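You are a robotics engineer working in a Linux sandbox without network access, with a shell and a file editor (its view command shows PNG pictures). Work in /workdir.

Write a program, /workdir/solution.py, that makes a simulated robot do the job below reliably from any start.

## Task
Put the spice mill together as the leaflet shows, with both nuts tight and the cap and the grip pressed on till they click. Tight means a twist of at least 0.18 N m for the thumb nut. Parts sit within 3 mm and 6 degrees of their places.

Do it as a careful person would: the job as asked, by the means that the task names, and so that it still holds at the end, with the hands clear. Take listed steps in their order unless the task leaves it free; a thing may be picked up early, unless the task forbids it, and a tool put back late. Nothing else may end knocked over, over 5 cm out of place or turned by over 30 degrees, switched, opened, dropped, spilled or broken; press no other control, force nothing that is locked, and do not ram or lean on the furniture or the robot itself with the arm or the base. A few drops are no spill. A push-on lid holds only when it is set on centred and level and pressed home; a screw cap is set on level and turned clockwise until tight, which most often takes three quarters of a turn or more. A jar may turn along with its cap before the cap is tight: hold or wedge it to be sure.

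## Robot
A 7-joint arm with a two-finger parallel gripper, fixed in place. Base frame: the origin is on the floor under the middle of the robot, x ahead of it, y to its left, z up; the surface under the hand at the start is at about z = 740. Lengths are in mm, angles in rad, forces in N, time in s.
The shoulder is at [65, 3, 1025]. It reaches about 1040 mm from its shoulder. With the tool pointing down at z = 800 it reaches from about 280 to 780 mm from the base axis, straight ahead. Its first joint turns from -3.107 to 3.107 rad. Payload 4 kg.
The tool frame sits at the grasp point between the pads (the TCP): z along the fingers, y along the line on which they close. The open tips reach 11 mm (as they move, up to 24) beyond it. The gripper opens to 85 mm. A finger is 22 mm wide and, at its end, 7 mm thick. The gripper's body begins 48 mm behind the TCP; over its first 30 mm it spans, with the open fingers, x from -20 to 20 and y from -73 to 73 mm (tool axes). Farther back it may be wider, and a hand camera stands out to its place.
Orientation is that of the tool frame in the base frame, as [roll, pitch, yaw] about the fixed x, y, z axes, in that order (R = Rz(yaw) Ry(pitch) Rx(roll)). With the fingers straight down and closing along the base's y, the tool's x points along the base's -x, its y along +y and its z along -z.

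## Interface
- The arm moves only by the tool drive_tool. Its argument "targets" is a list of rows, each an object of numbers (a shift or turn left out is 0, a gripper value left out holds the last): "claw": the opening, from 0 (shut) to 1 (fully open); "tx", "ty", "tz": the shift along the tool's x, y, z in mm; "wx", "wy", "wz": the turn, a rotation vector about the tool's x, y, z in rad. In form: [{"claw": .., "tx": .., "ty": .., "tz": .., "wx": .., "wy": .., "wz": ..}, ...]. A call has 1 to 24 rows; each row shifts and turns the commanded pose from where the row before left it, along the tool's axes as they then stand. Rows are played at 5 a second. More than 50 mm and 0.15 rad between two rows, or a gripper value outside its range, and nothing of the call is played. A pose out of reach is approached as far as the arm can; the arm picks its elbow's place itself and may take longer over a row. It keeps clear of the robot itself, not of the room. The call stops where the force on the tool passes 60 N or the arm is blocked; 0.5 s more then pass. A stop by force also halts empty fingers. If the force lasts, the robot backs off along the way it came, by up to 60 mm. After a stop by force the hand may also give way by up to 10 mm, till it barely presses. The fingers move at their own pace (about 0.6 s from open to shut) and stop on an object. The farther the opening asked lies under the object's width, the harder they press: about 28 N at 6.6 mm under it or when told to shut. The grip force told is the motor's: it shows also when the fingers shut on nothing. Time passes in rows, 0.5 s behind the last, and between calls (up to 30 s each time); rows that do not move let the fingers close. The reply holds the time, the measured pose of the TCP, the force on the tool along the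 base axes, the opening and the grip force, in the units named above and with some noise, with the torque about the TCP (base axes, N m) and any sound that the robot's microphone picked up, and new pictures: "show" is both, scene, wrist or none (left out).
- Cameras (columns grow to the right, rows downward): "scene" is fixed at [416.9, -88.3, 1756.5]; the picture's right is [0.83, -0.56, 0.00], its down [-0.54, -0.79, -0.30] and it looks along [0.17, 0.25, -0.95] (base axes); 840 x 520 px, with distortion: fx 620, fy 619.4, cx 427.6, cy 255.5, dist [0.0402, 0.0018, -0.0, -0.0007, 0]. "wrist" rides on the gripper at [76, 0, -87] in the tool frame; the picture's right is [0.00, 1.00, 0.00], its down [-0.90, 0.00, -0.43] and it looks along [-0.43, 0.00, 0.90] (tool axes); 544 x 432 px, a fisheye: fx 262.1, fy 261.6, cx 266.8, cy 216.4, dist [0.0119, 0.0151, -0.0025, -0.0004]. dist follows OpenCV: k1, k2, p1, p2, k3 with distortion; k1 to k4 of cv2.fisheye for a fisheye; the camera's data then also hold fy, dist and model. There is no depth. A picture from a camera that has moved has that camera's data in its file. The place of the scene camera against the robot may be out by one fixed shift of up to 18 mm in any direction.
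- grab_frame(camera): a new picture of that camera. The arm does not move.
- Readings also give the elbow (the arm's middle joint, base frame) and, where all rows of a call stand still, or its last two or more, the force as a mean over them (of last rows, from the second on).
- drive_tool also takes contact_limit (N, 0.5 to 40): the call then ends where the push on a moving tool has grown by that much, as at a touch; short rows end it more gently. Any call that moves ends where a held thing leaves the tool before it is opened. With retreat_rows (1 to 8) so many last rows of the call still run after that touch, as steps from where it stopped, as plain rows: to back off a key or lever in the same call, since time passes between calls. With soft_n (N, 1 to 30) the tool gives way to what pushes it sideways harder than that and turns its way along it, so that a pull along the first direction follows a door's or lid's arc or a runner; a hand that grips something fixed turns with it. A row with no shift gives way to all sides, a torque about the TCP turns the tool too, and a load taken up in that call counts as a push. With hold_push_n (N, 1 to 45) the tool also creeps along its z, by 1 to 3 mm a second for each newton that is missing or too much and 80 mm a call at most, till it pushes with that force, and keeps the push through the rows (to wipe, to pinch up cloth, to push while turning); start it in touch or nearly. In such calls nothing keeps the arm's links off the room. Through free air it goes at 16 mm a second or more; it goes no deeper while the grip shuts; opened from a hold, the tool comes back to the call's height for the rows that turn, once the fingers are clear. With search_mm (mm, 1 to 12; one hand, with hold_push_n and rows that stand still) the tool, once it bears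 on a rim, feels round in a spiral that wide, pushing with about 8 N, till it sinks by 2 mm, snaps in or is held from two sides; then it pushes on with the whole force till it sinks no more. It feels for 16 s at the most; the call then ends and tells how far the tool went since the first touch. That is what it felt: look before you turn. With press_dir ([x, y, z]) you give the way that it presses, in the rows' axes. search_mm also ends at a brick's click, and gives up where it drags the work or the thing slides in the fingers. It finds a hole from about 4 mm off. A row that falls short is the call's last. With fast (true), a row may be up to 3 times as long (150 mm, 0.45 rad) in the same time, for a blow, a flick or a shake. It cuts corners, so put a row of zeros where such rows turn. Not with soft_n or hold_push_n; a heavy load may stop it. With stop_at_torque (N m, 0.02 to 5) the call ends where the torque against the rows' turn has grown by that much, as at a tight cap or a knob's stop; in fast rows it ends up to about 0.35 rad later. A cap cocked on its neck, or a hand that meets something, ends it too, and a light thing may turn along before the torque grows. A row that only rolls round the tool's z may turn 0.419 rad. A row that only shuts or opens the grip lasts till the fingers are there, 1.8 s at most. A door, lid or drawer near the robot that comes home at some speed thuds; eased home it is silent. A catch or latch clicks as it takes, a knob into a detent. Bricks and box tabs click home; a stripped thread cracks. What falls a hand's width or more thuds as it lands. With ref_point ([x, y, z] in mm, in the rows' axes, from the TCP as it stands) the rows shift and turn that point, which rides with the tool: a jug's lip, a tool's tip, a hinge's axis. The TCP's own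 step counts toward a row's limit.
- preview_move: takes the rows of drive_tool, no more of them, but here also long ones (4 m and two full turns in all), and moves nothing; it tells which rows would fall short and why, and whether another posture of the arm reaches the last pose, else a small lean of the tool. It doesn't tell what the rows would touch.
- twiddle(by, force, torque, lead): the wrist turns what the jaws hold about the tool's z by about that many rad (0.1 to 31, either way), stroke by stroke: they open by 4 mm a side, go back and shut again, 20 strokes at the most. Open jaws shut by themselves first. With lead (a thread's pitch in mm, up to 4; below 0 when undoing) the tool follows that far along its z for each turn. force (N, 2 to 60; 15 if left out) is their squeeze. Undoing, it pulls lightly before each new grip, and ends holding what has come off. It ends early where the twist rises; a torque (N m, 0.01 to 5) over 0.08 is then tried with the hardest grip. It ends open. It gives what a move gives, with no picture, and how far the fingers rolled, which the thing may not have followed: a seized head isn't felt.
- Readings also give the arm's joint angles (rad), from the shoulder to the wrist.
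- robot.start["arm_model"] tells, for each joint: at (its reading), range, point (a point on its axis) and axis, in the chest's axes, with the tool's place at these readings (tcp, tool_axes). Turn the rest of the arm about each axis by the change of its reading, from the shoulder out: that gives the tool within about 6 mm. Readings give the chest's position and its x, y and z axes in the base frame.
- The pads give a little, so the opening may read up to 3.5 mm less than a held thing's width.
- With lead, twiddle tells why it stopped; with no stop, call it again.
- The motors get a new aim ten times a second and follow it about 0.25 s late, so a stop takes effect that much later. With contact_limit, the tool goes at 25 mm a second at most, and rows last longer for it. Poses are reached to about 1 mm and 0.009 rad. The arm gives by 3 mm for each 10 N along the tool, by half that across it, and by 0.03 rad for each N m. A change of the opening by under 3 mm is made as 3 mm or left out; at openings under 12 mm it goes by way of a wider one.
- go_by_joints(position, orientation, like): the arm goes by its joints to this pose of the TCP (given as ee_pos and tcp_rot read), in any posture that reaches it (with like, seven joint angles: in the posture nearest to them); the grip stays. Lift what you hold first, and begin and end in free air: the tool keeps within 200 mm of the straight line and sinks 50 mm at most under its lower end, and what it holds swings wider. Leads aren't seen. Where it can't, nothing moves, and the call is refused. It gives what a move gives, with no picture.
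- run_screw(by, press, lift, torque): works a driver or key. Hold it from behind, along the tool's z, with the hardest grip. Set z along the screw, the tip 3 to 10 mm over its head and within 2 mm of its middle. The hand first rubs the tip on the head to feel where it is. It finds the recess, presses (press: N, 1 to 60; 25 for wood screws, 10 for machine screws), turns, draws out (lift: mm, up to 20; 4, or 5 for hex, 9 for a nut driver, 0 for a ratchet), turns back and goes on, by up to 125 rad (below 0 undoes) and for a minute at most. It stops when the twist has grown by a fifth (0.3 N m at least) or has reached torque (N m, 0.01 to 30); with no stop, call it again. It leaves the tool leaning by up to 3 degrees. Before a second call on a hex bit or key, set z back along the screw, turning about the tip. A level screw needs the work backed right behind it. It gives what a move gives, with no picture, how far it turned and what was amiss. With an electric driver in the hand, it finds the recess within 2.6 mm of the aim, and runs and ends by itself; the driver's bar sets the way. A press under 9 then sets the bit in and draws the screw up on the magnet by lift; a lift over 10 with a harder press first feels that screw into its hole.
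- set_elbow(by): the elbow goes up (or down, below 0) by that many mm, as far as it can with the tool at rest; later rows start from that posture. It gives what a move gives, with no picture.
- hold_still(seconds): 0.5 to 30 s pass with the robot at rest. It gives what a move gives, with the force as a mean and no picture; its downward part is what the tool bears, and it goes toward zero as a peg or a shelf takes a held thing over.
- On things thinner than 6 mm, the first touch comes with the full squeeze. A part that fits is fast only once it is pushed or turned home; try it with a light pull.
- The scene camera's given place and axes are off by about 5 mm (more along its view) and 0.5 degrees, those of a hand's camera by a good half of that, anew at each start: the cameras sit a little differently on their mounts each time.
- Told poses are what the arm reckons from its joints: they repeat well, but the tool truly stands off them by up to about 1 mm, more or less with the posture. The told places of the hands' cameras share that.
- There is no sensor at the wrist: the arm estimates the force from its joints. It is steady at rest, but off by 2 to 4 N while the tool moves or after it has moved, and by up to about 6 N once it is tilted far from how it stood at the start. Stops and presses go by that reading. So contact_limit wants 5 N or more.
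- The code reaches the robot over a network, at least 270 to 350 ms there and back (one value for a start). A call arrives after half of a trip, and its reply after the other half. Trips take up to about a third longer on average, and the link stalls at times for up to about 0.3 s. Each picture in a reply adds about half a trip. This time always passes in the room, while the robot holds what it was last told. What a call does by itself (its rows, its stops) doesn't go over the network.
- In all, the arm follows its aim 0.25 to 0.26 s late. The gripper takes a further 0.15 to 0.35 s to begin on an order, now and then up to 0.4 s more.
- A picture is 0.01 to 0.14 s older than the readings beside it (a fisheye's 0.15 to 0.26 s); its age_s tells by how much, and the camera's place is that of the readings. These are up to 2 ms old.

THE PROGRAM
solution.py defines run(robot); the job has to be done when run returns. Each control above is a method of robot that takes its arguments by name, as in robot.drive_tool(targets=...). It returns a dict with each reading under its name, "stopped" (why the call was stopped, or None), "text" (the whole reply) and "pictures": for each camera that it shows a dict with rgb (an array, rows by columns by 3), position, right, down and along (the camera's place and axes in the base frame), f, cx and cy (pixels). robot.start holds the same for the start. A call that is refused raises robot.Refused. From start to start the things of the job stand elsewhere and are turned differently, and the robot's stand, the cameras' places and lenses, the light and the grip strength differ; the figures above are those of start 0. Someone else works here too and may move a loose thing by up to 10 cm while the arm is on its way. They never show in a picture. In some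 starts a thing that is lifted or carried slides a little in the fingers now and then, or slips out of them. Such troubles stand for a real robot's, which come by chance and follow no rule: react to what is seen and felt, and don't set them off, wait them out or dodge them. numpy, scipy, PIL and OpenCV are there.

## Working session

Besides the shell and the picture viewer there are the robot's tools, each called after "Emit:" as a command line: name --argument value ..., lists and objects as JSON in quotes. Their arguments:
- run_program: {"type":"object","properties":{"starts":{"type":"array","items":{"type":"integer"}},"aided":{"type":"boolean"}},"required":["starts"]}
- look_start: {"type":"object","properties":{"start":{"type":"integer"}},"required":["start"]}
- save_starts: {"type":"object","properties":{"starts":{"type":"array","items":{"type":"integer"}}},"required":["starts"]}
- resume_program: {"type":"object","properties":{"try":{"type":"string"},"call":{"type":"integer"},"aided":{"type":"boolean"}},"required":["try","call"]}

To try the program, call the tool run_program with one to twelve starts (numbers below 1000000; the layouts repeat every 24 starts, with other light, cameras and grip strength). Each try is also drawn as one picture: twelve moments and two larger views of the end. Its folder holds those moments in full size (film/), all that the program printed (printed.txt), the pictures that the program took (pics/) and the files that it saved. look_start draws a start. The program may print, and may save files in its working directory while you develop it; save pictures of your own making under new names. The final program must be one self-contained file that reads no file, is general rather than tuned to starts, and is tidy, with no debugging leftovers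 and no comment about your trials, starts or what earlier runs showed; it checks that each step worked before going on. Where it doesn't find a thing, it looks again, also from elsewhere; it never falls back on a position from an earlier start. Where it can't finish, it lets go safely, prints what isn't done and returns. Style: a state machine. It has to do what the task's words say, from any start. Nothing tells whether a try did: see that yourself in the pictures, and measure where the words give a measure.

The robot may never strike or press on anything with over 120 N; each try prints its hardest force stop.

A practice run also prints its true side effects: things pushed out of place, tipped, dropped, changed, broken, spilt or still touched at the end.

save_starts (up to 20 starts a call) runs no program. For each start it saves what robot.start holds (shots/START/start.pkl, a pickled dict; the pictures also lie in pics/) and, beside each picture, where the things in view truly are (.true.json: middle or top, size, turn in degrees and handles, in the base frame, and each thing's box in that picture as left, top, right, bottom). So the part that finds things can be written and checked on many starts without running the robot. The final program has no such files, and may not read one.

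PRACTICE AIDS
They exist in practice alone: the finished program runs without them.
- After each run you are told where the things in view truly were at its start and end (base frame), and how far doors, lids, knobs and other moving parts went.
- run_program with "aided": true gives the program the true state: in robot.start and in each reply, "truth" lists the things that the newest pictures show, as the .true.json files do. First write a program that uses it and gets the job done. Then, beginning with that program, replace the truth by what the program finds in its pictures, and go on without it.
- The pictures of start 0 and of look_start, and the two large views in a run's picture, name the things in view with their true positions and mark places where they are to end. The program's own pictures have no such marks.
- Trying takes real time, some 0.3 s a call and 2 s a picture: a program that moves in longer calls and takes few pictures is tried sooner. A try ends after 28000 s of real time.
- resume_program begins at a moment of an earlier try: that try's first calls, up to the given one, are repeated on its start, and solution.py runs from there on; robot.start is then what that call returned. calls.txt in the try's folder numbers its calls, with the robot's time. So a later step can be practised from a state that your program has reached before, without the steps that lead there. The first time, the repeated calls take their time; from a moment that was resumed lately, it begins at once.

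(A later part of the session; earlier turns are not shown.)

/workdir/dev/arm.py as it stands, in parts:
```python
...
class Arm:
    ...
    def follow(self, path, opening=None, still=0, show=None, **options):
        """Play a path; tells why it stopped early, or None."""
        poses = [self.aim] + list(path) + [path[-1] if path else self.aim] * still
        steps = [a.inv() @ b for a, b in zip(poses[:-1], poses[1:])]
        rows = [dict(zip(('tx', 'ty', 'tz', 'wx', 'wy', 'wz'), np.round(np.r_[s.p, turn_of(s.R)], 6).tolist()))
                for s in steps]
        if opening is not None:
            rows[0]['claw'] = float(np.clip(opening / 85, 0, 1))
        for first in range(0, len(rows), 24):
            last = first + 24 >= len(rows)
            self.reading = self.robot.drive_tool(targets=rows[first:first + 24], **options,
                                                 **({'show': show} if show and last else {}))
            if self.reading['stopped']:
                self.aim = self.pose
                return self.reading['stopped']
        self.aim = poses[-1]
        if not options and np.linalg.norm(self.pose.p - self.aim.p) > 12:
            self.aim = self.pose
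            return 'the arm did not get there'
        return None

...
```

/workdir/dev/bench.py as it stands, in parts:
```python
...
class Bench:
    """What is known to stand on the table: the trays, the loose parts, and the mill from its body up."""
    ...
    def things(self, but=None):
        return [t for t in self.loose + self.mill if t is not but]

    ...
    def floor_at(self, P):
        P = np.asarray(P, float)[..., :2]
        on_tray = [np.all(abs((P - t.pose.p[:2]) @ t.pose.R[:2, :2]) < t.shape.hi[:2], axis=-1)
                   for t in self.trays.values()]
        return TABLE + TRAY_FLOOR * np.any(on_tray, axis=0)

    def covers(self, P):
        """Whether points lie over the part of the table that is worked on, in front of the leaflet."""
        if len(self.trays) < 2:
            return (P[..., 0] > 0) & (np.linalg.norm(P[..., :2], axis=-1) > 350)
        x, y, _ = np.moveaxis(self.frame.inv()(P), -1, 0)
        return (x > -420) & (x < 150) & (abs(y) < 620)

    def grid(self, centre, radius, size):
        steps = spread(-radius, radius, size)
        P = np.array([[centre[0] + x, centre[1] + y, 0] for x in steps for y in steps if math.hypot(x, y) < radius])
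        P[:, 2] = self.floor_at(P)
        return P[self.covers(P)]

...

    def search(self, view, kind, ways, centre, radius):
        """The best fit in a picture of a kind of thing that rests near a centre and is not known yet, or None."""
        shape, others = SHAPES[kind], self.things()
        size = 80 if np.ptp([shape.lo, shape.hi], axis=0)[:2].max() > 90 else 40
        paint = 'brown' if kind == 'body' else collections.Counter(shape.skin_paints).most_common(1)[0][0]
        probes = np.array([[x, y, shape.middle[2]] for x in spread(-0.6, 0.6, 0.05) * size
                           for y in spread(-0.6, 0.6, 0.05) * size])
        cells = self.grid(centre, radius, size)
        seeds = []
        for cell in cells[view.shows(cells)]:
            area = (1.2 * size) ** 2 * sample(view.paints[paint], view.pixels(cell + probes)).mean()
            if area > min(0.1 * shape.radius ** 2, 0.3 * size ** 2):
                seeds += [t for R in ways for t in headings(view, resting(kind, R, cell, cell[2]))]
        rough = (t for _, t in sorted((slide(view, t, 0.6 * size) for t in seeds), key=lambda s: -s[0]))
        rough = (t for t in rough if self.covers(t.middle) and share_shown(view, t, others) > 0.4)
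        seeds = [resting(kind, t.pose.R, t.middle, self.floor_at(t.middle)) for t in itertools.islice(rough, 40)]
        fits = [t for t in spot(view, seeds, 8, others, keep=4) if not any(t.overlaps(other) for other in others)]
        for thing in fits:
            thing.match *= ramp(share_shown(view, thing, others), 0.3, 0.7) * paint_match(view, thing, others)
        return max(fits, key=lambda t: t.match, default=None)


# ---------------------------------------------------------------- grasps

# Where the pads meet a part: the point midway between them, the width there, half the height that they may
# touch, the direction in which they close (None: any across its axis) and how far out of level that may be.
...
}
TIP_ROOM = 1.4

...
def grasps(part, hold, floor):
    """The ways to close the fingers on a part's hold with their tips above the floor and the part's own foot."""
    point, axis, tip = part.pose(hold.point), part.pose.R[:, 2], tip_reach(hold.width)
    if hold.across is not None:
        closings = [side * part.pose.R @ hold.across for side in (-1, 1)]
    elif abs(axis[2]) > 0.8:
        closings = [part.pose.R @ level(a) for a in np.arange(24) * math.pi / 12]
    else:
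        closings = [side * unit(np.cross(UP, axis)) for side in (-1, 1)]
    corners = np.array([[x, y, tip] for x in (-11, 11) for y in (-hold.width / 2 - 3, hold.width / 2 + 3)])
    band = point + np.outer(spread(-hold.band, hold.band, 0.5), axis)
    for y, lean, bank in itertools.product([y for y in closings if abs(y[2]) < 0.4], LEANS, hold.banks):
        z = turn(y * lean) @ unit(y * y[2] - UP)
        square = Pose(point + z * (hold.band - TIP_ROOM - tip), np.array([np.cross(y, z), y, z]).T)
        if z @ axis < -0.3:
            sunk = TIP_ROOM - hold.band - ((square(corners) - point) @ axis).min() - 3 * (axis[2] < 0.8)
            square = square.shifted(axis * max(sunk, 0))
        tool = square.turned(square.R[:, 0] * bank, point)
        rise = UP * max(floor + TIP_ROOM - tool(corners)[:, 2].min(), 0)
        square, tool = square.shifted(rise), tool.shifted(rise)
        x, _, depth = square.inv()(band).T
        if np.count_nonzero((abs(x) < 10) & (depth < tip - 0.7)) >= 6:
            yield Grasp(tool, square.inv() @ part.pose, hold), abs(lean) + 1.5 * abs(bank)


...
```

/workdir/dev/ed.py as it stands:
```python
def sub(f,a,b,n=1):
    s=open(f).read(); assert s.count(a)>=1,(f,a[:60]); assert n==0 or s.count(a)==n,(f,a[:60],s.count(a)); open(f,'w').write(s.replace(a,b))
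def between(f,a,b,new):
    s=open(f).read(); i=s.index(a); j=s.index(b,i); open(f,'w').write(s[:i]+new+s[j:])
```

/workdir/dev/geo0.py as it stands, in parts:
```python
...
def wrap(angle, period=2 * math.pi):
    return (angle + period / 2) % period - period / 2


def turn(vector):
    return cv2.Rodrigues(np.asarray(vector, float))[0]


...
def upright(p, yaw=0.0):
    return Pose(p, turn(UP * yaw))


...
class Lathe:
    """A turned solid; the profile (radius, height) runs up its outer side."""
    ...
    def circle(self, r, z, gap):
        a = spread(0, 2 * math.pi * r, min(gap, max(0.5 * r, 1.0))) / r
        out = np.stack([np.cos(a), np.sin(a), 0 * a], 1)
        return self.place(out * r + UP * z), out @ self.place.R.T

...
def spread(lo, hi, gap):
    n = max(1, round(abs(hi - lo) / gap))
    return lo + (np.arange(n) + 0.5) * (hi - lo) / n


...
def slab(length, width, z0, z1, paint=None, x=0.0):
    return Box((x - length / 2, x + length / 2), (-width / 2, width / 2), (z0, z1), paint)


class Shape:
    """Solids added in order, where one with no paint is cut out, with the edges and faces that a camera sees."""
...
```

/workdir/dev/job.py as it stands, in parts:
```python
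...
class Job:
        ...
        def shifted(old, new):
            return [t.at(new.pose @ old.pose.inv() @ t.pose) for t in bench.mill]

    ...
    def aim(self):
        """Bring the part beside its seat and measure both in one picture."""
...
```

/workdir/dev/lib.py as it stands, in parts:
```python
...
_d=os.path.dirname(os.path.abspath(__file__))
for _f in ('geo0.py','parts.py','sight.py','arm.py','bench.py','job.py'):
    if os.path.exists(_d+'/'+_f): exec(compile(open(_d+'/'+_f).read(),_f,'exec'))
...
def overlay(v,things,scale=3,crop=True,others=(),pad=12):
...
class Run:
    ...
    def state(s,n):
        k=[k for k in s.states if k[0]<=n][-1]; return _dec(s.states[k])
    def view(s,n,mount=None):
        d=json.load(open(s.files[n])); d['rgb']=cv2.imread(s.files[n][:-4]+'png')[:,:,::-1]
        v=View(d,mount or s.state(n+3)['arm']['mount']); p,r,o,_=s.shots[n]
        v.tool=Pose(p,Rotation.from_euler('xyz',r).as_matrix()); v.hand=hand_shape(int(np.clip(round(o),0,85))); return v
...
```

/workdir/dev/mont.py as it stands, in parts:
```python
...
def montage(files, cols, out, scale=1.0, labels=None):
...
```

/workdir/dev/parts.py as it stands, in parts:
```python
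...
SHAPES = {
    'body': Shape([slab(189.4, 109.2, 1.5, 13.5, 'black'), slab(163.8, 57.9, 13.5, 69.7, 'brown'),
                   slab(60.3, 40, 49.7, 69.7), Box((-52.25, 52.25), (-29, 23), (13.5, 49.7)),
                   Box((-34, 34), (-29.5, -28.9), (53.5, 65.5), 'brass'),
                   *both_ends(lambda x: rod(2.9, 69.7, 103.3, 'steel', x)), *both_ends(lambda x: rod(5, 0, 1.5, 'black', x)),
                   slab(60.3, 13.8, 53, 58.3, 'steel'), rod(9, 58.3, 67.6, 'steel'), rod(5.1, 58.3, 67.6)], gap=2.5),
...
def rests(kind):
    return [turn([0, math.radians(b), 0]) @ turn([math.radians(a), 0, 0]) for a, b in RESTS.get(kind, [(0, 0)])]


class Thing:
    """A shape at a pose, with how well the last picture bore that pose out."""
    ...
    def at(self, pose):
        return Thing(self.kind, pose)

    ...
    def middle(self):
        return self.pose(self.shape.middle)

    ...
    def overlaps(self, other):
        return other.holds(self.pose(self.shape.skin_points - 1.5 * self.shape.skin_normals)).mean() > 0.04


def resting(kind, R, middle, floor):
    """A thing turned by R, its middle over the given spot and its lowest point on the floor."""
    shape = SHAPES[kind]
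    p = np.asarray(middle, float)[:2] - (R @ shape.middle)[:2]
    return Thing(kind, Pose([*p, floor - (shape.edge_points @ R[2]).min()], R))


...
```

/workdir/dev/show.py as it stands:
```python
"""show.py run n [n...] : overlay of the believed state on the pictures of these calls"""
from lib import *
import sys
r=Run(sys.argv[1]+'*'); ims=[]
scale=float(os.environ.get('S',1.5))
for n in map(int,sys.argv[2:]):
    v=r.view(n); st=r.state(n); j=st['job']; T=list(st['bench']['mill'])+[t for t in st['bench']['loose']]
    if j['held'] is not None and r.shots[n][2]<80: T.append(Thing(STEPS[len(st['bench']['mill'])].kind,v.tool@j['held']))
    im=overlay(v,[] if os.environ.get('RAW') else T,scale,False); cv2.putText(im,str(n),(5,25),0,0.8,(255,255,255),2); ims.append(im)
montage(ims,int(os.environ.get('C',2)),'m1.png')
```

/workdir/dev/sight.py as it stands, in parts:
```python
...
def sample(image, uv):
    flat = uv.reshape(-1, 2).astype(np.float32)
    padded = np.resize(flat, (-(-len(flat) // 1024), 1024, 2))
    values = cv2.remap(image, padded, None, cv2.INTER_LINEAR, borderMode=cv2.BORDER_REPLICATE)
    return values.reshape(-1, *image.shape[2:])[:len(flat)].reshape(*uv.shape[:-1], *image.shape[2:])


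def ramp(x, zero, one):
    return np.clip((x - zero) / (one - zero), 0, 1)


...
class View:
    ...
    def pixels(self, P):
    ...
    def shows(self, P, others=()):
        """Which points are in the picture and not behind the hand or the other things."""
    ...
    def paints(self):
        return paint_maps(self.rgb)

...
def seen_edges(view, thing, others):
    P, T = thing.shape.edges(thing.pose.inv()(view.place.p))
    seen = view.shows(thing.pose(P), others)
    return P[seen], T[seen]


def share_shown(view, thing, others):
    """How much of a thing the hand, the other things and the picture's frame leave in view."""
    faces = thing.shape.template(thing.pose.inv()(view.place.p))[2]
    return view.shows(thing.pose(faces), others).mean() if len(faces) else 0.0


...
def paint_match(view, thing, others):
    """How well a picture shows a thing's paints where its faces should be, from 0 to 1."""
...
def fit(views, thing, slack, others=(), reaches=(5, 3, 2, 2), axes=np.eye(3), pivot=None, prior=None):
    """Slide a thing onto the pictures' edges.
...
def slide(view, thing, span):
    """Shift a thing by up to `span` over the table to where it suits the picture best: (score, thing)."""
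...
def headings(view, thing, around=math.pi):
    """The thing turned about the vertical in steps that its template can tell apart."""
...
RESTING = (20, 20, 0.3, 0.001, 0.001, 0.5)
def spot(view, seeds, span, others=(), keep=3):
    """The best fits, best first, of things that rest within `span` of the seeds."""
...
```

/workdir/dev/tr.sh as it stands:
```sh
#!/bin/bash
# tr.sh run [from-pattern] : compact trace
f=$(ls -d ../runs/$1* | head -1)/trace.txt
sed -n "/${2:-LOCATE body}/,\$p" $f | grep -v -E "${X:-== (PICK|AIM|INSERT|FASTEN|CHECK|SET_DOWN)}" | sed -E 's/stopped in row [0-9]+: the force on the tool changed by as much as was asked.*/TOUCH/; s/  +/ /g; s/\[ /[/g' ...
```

View /workdir/runs/013_start9/film.png

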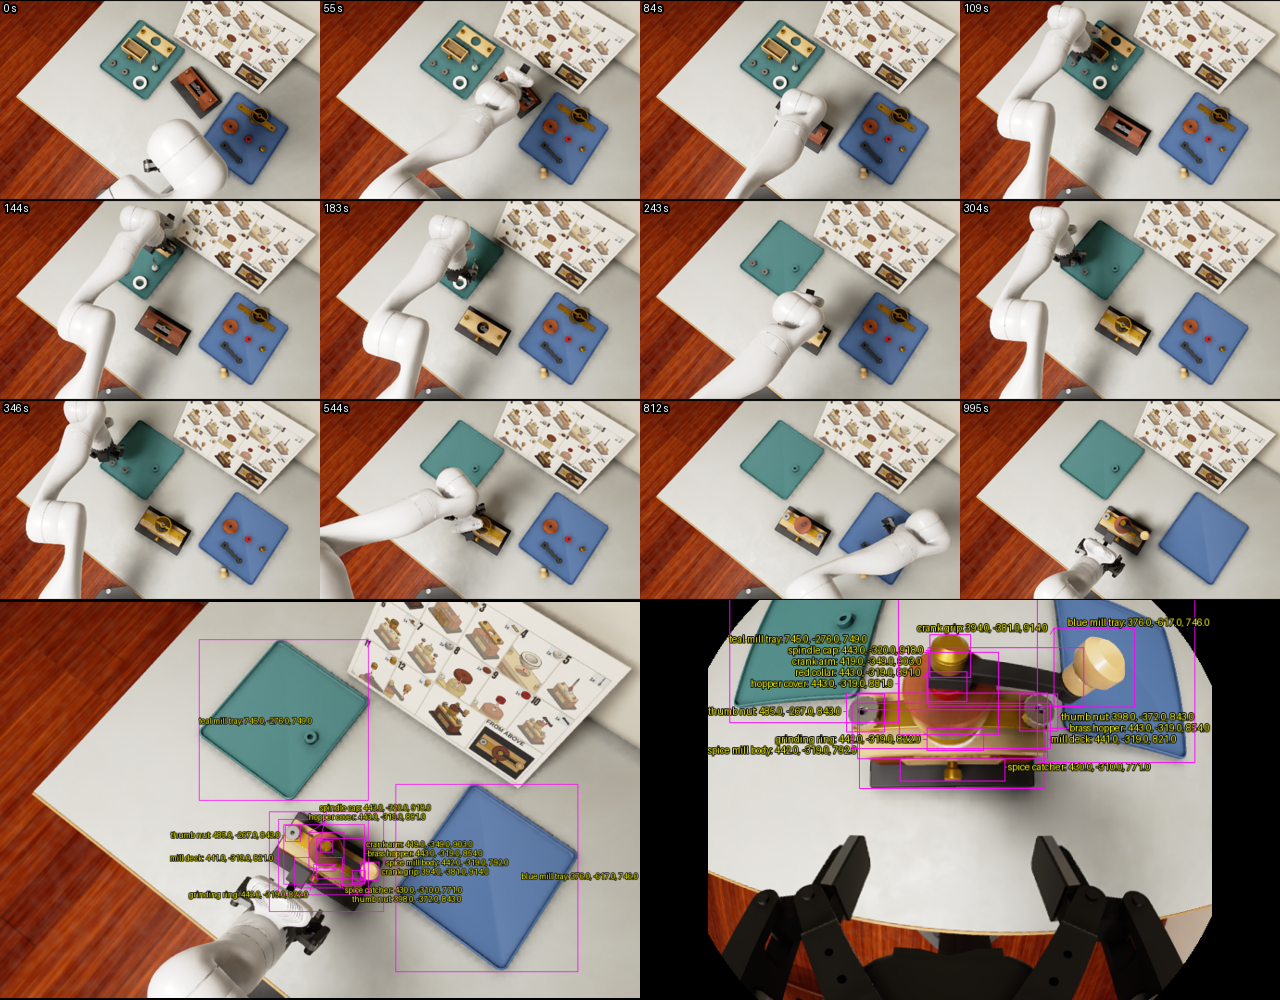

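```bash
cd /workdir/dev; sed -i 's/s\/  +\/ \/g;/s\/. stopped in row 3: it sank and bears again, or is held from two sides; the commanded pose is now the measured one\/SANK\/; s\/the tool went since the first touch:\/\/; s\/  +\/ \/g;/' tr.sh; X='== (PICK|AIM|INSERT|FASTEN|CHECK|SET_DOWN|REC)|leg|mill|close|grasp|stopped: d' W=220 ./tr.sh 013_start0 "LOCATE spindle"; X='==' ./tr.sh 013_start3 "LOCATE spice" | head -14; S=1 C=3 python show.py 013_start3 21 28 33
```

```text
[63] == LOCATE spindle t=198 cpu=33
[70] load [-0.44 0.2 0.02] [0. -0.01 0. ] 0.43
[75] in 12.49 [-0.24 0.52 68.49] (1.90, 0.70, -0.80) TOUCH
[76] search [-3.7, -0.4, -12.1] SANK [0.31 -0.79 56.44]
[78] check [0.17 0.12 55.81] 0.05 179.94 0.71
[78] == LOCATE hopper t=239 cpu=34
[86] load [0.33 -0.22 0.04] [0. -0.02 0. ] 0.63
[86] guide [-0.68 0.41 167.82] 179.96 0.43
[91] in 1.24 [-0.28 0.16 93.04] (0.60, 0.30, 0.20) TOUCH
[93] check [-0.28 0.79 92.64] 0.11 180.17 0.59
[93] == LOCATE first thumb nut t=282 cpu=35
[100] load [-0.04 0.03 -0.12] [0. -0.01 0. ] 0.66
[105] in 6.77 [-67.7 -0.78 102.46] (2.00, 2.80, 0.10) TOUCH
[106] twiddle moment: [-0.26, 0.3, 0.03] | opening: 37.1 | grip_force: 0.0 | fingers rolled: 16.424 | strokes: 7 [-67.42 -1.28 100.36]
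[107] twiddle moment: [-0.17, 0.29, 0.22] | opening: 37.1 | grip_force: 0.0 | fingers rolled: 15.882 | strokes: 6 [-67.05 -0.44 97.46]
[108] stopped: twiddle the twist at the wrist rose to the torque asked for
[108] twiddle moment: [-0.04, 0.2, 0.06] | opening: 36.4 | grip_force: 0.1 | fingers rolled: 5.69 | strokes: 4 | stopped: the twist at the wrist rose to the torque asked for [-67.23 -1.09 96.46]
[110] check [-67.83 0.1 95.78] 1.07 105.31 0.74
[110] == LOCATE second thumb nut t=499 cpu=37
[119] load [0.1 -0.02 0.03] [0. 0.02 -0. ] 0.74
[124] in 6.93 [68.27 -0.37 102.62] (0.30, 0.60, 1.00) TOUCH
[125] twiddle moment: [-0.03, 0.22, 0.13] | opening: 38.8 | grip_force: 0.0 | fingers rolled: 16.232 | strokes: 6 [68.69 -0.57 100.71]
[126] twiddle moment: [-0.14, 0.09, 0.08] | opening: 38.8 | grip_force: 0.0 | fingers rolled: 15.708 | strokes: 6 [68.37 -0.68 99.71]
[127] stopped: twiddle the twist at the wrist rose to the torque asked for
[127] twiddle moment: [0.03, 0.19, 0.0] | opening: 38.4 | grip_force: 0.0 | fingers rolled: 6.51 | strokes: 5 | stopped: the twist at the wrist rose to the torque asked for [67.51 -1.25 99.42]
[129] check [68.21 -0.57 96.37] 0.67 45.03 0.61
[129] == LOCATE hopper cover t=724 cpu=39
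[136] load [-0.02 -0.13 -0.05] [0. -0.01 -0. ] 0.72
[136] guide [-0.88 0.27 167.82] 179.95 0.37
[140] in 1.23 [-0.63 1.5 137.05] (-0.30, 0.00, 0.80) TOUCH
[142] check [-0.92 1.98 136.78] 0.74 120.17 0.65
[142] == LOCATE red collar t=760 cpu=41
[150] load [-0.18 -0.51 -2.55] [0. -0.07 0. ] 0.72
[150] guide [-1.38 1.95 167.83] 179.97 0.64
[155] in 1.97 [-1.64 1.67 147.76] (2.00, 2.20, -0.80) TOUCH
[156] search [-2.3, -1.2, 0.5] SANK [-1.16 -0.53 148.1 ]
[158] in 2.17 [-1.11 -0.48 147.91] (1.30, 1.50, 0.30) TOUCH
[158] SETBACK it does not go in
[161] load [0.51 -0.3 0.17] [0. 0. 0.] 0.74
[161] guide [-1.08 0.77 167.83] 179.97 0.56
[166] in 2.06 [-0.6 0.65 147.88] (1.90, 2.00, 0.90) TOUCH
[167] search [-1.6, 0.7, 0.2] SANK [-1.53 -0.32 147.8 ]
[169] in 1.86 [-1.43 -0.36 147.7 ] (1.90, 0.80, 0.70) TOUCH
[169] SETBACK it does not go in
[172] load [-0.09 0.05 0.1 ] [0. 0.01 0. ] 0.76
[172] guide [-0.91 0.72 167.83] 179.98 0.54
[177] in 1.97 [-1.1 1.32 147.79] (0.40, 1.90, -0.50) TOUCH
[178] search [-2.1, -1.3, 0.2] SANK [-0.19 -0.76 147.65]
[180] in 1.87 [-0.29 -0.75 147.65] (1.60, 2.40, -0.40) TOUCH
[180] SETBACK it does not go in
[183] load [-0.27 -0.16 0.08] [0. 0. 0.] 0.74
[183] guide [-0.98 0.95 167.83] 179.99 0.50
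[187] in 1.59 [-1.73 0.44 147.35] (-0.20, 0.00, 0.30) TOUCH
[189] check [-1.03 0.57 146.12] 0.24 15.07 0.80
[190] == LOCATE crank arm t=898 cpu=54
[197] load [0.67 -0.82 -0.67] [-0. 0.01 0. ] 0.68
[197] guide [-0.42 0.56 167.81] 179.98 0.51
[202] in 11.18 [-0.58 1.78 167.04] (1.20, -1.10, 1.10) TOUCH
[203] search [2.1, -1.9, -0.1] [1.3 2.97 166.81]
[205] in 10.89 [1.02 2.7 166.85] (-0.20, -0.70, 0.40) TOUCH
[205] SETBACK it does not go in
[208] load [0.11 0.29 -0.1 ] [-0. 0. -0.] 0.69
[208] guide [-0.51 0.56 167.8 ] 179.96 0.50
[213] in 11.01 [-0.22 1.39 166.88] (1.00, -0.50, 0.90) TOUCH
[214] search [1.6, -0.1, 0.0] [-0.35 2.8 166.68]
[216] in 11.02 [0.76 2.92 166.86] (0.30, 0.80, 1.20) TOUCH
[216] SETBACK it does not go in
[219] load [0.18 -0.21 0.07] [-0. 0. -0.] 0.68
[219] guide [-0.03 0.57 167.78] 179.96 0.50
[224] in 10.88 [-0.17 1.21 166.69] (1.80, -1.30, 1.40) TOUCH
[225] search [0.4, 1.8, 0.4] SANK [-1.41 1.64 166.73]
[227] in 10.98 [-1.59 2.62 166.75] (1.10, -1.00, -0.40) TOUCH
[227] SETBACK it does not go in
[230] load [0.01 0. 0.33] [-0. -0.01 -0. ] 0.70
[230] guide [-0.03 0.26 167.76] 179.96 0.46
[235] in 10.99 [-0.08 1.29 166.83] (1.50, -0.20, 1.60) TOUCH
[236] search [1.5, -0.9, 0.0] [1.26 1.76 166.6 ]
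[238] in 10.80 [1.46 1.57 166.65] (1.40, 0.90, 0.00) TOUCH
[238] SETBACK it does not go in
[21] close [661.31 340.96 762.15] [-0.31 -0.23 0.41] -88.63 0.01 0.61
[21] grasp [629.02 340.18 780.66] ([0. 0. 0.], -0.51) 35.50 False ([-0. 0. 0.], -0.00)
[23] leg 8 [-1.22 -0.48 -3.36] (0.10, -1.00, 2.20)
[24] leg 0 [0.88 0.22 -0.16] (0.00, -0.50, 2.70)
[25] closed [-0.89 0. -0.16] 17.90 22.10 (0.00, -0.20, 2.70)
[28] load [-9.93 0.12 19.24] [-0. -0.49 0. ] 0.53
[28] mill [563.6 42.17 740.25] [0.4 -0.32 -0.02] -0.31 0.43
[28] mill again [564.11 42.36 740.12] 0.62
[32] SETBACK something is in its way
[36] search drawer ([478.01 27.28 756.99], 0.81, 3.14)
[36] SETBACK there is no way to take it
[39] search drawer ([477.95 27.63 757.01], 0.81, 3.14)
[39] SETBACK there is no way to take it
[42] search drawer ([478.04 27.42 756.98], 0.80, 3.14)
```

View /workdir/dev/m1.png

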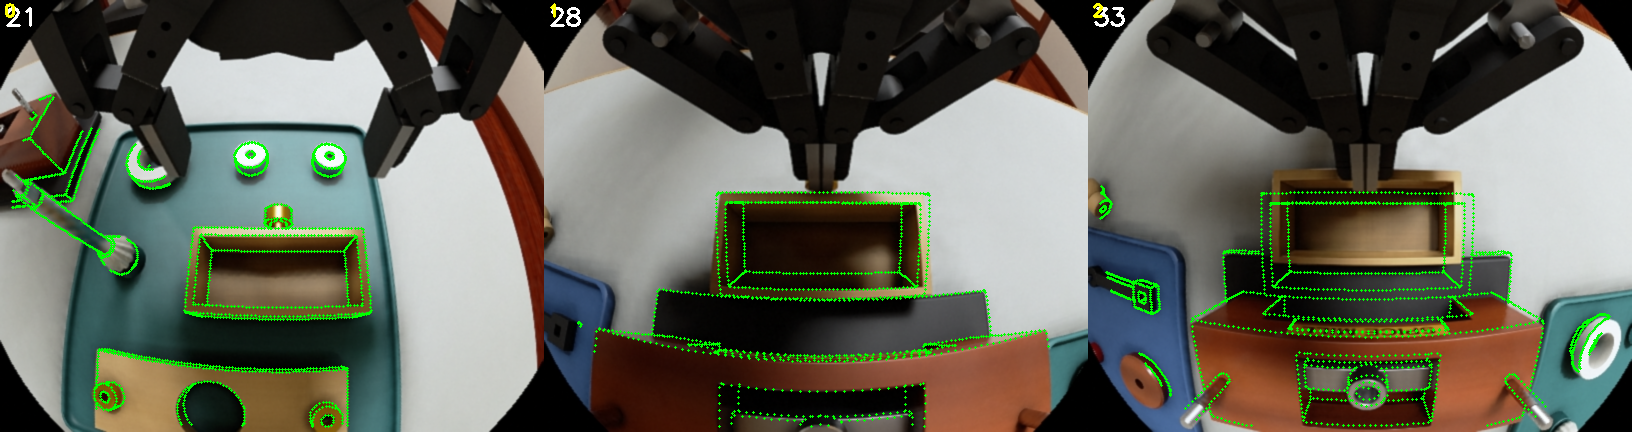

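```bash
cd /workdir/dev; cat > t6.py <<'E'
from lib import *
ims=[]
SHAPES['square']=Shape([slab(7.2, 7.2, 100, 109, 'steel'), Lathe([(2.85, 109), (2.85, 117), (1.6, 120)], 'steel')], gap=0.5)
for run,n in (('013_start0',190),('013_start9',184),('013_start0',189),('013_start9',183),('013_start0',197),('013_start9',191)):
    r=Run(run); v=r.view(n); s=r.state(n); j=s['job']
    pose=[t for t in s['bench']['mill'] if t.kind=='spindle'][0].pose; by=s['bench']['mill'][0].pose.yaw
    out=[]
    for a in range(-45,45,9):
        q=Thing('square',pose@upright((0,0,0),math.radians(a)+by-pose.yaw)); f=fit([v],q,(1,1,.3,.001,.001,.05),reaches=(4,3,2)); out.append((f.match,round(math.degrees(wrap(f.pose.yaw-by,math.pi/2))),f))
    print(n,[(b,round(a,2)) for a,b,_ in out])
    f=max(out,key=lambda o:o[0])[2]
    c=v.pixels(pose((0,0,105))).astype(int); im=v.rgb[c[1]-25:c[1]+25,c[0]-25:c[0]+25,::-1].astype(np.uint8); im=cv2.resize(im,None,fx=5,fy=5,interpolation=cv2.INTER_CUBIC)
    P,T=seen_edges(v,f,[]); im2=im.copy()
    for u in v.pixels(f.pose(P)): cv2.circle(im2,tuple(np.round((u-c+25.5)*5-0.5).astype(int)),1,(0,255,0),-1)
    ims.append(np.vstack([im,im2]))
montage(ims,6,'m1.png')
E
python t6.py
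```

```text
190 [(-45, 0.57), (-37, 0.46), (-30, 0.37), (-19, 0.4), (-8, 0.38), (0, 0.3), (11, 0.38), (18, 0.33), (26, 0.44), (36, 0.38)]
184 [(-44, 0.36), (-35, 0.4), (-28, 0.47), (-19, 0.32), (-11, 0.36), (2, 0.49), (10, 0.42), (18, 0.41), (27, 0.4), (38, 0.37)]
189 [(44, 0.64), (-34, 0.53), (-28, 0.52), (-18, 0.65), (-13, 0.64), (0, 0.48), (11, 0.51), (17, 0.49), (26, 0.43), (38, 0.66)]
183 [(44, 0.46), (-36, 0.45), (-26, 0.49), (-17, 0.53), (-8, 0.55), (0, 0.56), (8, 0.49), (18, 0.49), (26, 0.47), (35, 0.48)]
197 [(45, 0.6), (-38, 0.52), (-27, 0.44), (-17, 0.43), (-8, 0.47), (-1, 0.47), (9, 0.43), (18, 0.44), (28, 0.46), (38, 0.55)]
191 [(43, 0.51), (-36, 0.46), (-26, 0.46), (-18, 0.5), (-6, 0.58), (0, 0.61), (8, 0.57), (18, 0.54), (26, 0.58), (35, 0.57)]
```

View /workdir/dev/m1.png

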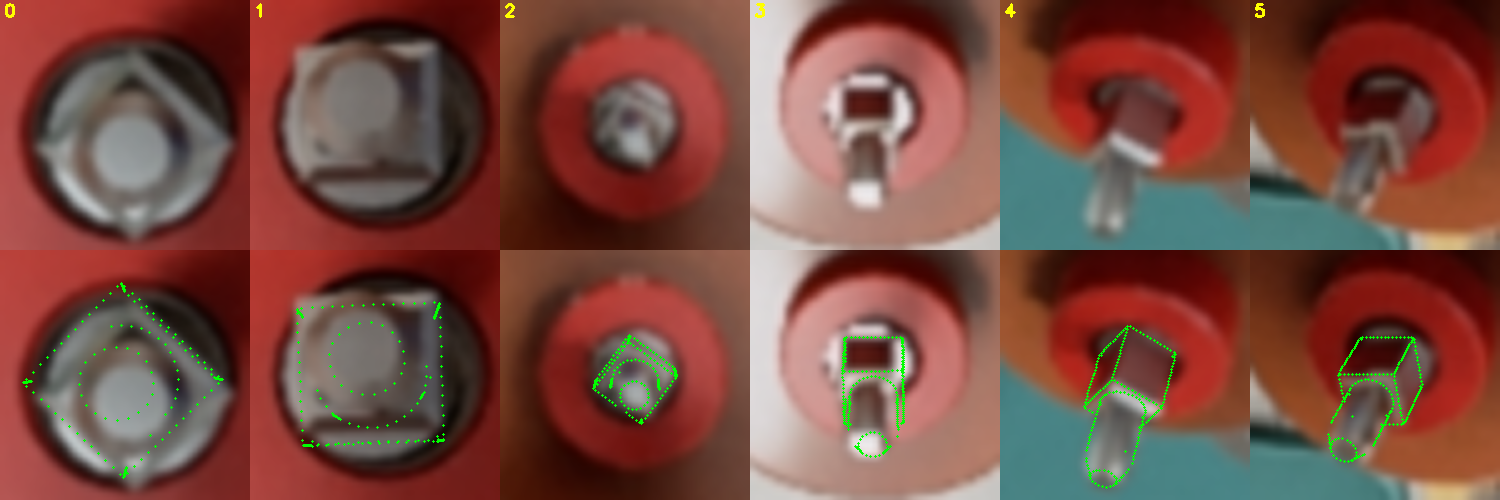

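```bash
cd /workdir/dev; python - <<'E'
from ed import *
sub('arm.py',"self.aim.p) > 12:","self.aim.p) > 25:")
between('bench.py',"# Where the pads meet","TIP_ROOM =",'''# Where the pads meet a part: the point midway between them, the width there, half the height that they can
# touch, how far below the point the tips go, the direction in which they close (None: any across its axis)
# and how far out of level that may be.
Hold = collections.namedtuple('Hold', 'point width band depth across banks', defaults=(None, (0.0,)))
X, Y = np.eye(3)[:2]
BANKS = (0.0, -0.1, 0.1, -0.2, 0.2, -0.3, 0.3)
LEANS = (0.0, *(s * a for a in (0.08, 0.15, 0.22, 0.3, 0.4, 0.55, 0.7, 0.85, 1.0) for s in (-1, 1)))
HOLDS = {
    'body': [Hold((0, 0, 54), 58, 14, 14, Y)],
    'drawer': [Hold((0, -41.5, 19.8), 17.5, 5, 15, X)],
    'deck': [Hold((x, 0, 6), 64, 6, 4.6, X) for x in (-49.9, 49.9)],
    'ring': [Hold((0, 0, 15), 54, 5, 3.6)],
    'spindle': [Hold((0, 0, 66), 9.8, 12, 11)],
    'hopper': [Hold((0, 0, 35), 57.9, 9, 13)],
    'nut': [Hold((0, 0, 9.5), 25.3, 5, 7)],
    'cover': [Hold((0, 0, 4), 58, 4, 2.6)],
    'collar': [Hold((0, 0, 4.85), 23.8, 4.85, 3.45)],
    'arm': [Hold((0, 0, 4.85), 21.8, 4.85, 3.45, Y), Hold((36, 0, 4.45), 11.5, 4.45, 3, Y, BANKS)],
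    'cap': [Hold((0, 0, 6.5), 17.9, 6.5, 4.5)],
    'grip': [Hold((0, 0, 23.6), 28, 6, 14)],
}
''')
sub('bench.py',"point + z * (hold.band - TIP_ROOM - tip)","point + z * (hold.depth - tip)")
sub('bench.py',"sunk = TIP_ROOM - hold.band - (","sunk = -hold.depth - (")
between('bench.py',"    def search(","\n\n# ---------------------------------------------------------------- grasps",'''    def search(self, view, kind, ways, centre, radius):
        """The best fit in a picture of a kind of thing that rests near a centre and is not known yet, or None."""
        shape, others = SHAPES[kind], self.things()
        size = 80 if np.ptp([shape.lo, shape.hi], axis=0)[:2].max() > 90 else 40
        paint = 'brown' if kind == 'body' else collections.Counter(shape.skin_paints).most_common(1)[0][0]
        probes = np.array([[x, y, shape.middle[2]] for x in spread(-0.6, 0.6, 0.05) * size
                           for y in spread(-0.6, 0.6, 0.05) * size])
        cells = self.grid(centre, radius, size)
        cells = [cell for cell in cells[view.shows(cells)]
                 if (1.2 * size) ** 2 * sample(view.paints[paint], view.pixels(cell + probes)).mean()
                 > min(0.1 * shape.radius ** 2, 0.3 * size ** 2)]
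        fits = []
        for R in ways:
            seeds = [t for cell in cells for t in headings(view, resting(kind, R, cell, cell[2]))]
            rough = (t for _, t in sorted((slide(view, t, 0.6 * size) for t in seeds), key=lambda s: -s[0]))
            rough = (t for t in rough if self.covers(t.middle) and share_shown(view, t, others) > 0.4)
            seeds = [resting(kind, t.pose.R, t.middle, self.floor_at(t.middle)) for t in itertools.islice(rough, 40)]
            fits += [t for t in spot(view, seeds, 8, others, keep=4) if not any(t.overlaps(o) for o in others)]
        for thing in fits:
            thing.match *= ramp(share_shown(view, thing, others), 0.3, 0.7) * paint_match(view, thing, others)
        return likeliest(view, fits, others)
''')
open('sight.py','a').write('''

def likeliest(view, fits, others):
    """Of fits that rest in different ways, the one that accounts for the most edges; upright is favoured."""
    def evidence(thing):
        length = len(seen_edges(view, thing, others)[0])
        return (thing.match - 0.25) * length ** 0.75 * (1.25 if thing.pose.tilt < 0.1 else 1.0)

    return max(fits, key=evidence, default=None)


def square_heading(view, centre):
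    """How a small level square, seen from straight above, is turned; up to a quarter turn."""
    x, y = np.meshgrid(*[np.arange(-7, 7.1, 0.25)] * 2)
    patch = sample(view.rgb.mean(2), view.pixels(centre + np.stack([x, y, 0 * x], -1)))
    gy, gx = np.gradient(patch)
    weight = np.hypot(gx, gy) * ramp(np.hypot(x, y), 6.0, 4.8)
    return np.angle(np.sum(weight * np.exp(4j * np.arctan2(gy, gx)))) / 4
''')
E
cat > t6.py <<'E'
from lib import *
for run,n in (('013_start0',190),('013_start9',184)):
    r=Run(run); v=r.view(n); s=r.state(n); b=s['bench']['mill'][0].pose
    c=s['bench']['mill'][-1].pose((0,0,17))
    print([round(math.degrees(wrap(square_heading(v,c+d)-b.yaw,math.pi/2)),1) for d in np.array([[0,0,0],[1,0,0],[-1,0,0],[0,1,0],[0,-1,0]])])
r=Run('013_start3'); s=r.state(35); b=Bench(); vars(b).update(s['bench']); v=r.view(36)
t0=time.time(); f=b.search(v,'drawer',rests('drawer'),v.place.p,280); print(f.middle,f.pose.tilt,f.match,time.time()-t0)
for R in rests('drawer'):
    f=b.search(v,'drawer',[R],v.place.p,280); print(f.middle,f.pose.tilt,f.match,len(seen_edges(v,f,[])[0]),paint_match(v,f,[]))
E
python t6.py
```

```text
[42.1, 40.6, 42.4, 41.4, 42.3]
[-1.2, -0.3, -1.3, -2.1, -0.4]
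[479.32  22.95 756.96] 8.105620842955037e-05 0.5398756010731056 1.8148589134216309
[479.32  22.95 756.96] 8.105620842955037e-05 0.5398756010731056 552 1.0
[486.12  20.66 774.34] 1.5707871584400088 0.591524485980457 261 1.0
[478.01  27.28 756.99] 3.141566637234867 0.8074965766765043 225 1.0
```

```bash
cd /workdir/dev; cat > t6.py <<'E'
from lib import *
r=Run('013_start3'); s=r.state(35); b=Bench(); vars(b).update(s['bench']); v=r.view(36)
f=b.search(v,'drawer',rests('drawer')[:1],v.place.p,280); ims=[overlay(v,[f],3)]
g=fit([v],f.at(f.pose.shifted((-1,4.5,0))),RESTING,reaches=(3,2,2)); print(g.middle,g.match); ims.append(overlay(v,[g],3)); ims.append(overlay(v,[Thing('nut',g.pose)],3,pad=70))
montage(ims,3,'m1.png')
E
python t6.py
```

```text
[478.89  27.43 756.96] 0.7019859279455708
```

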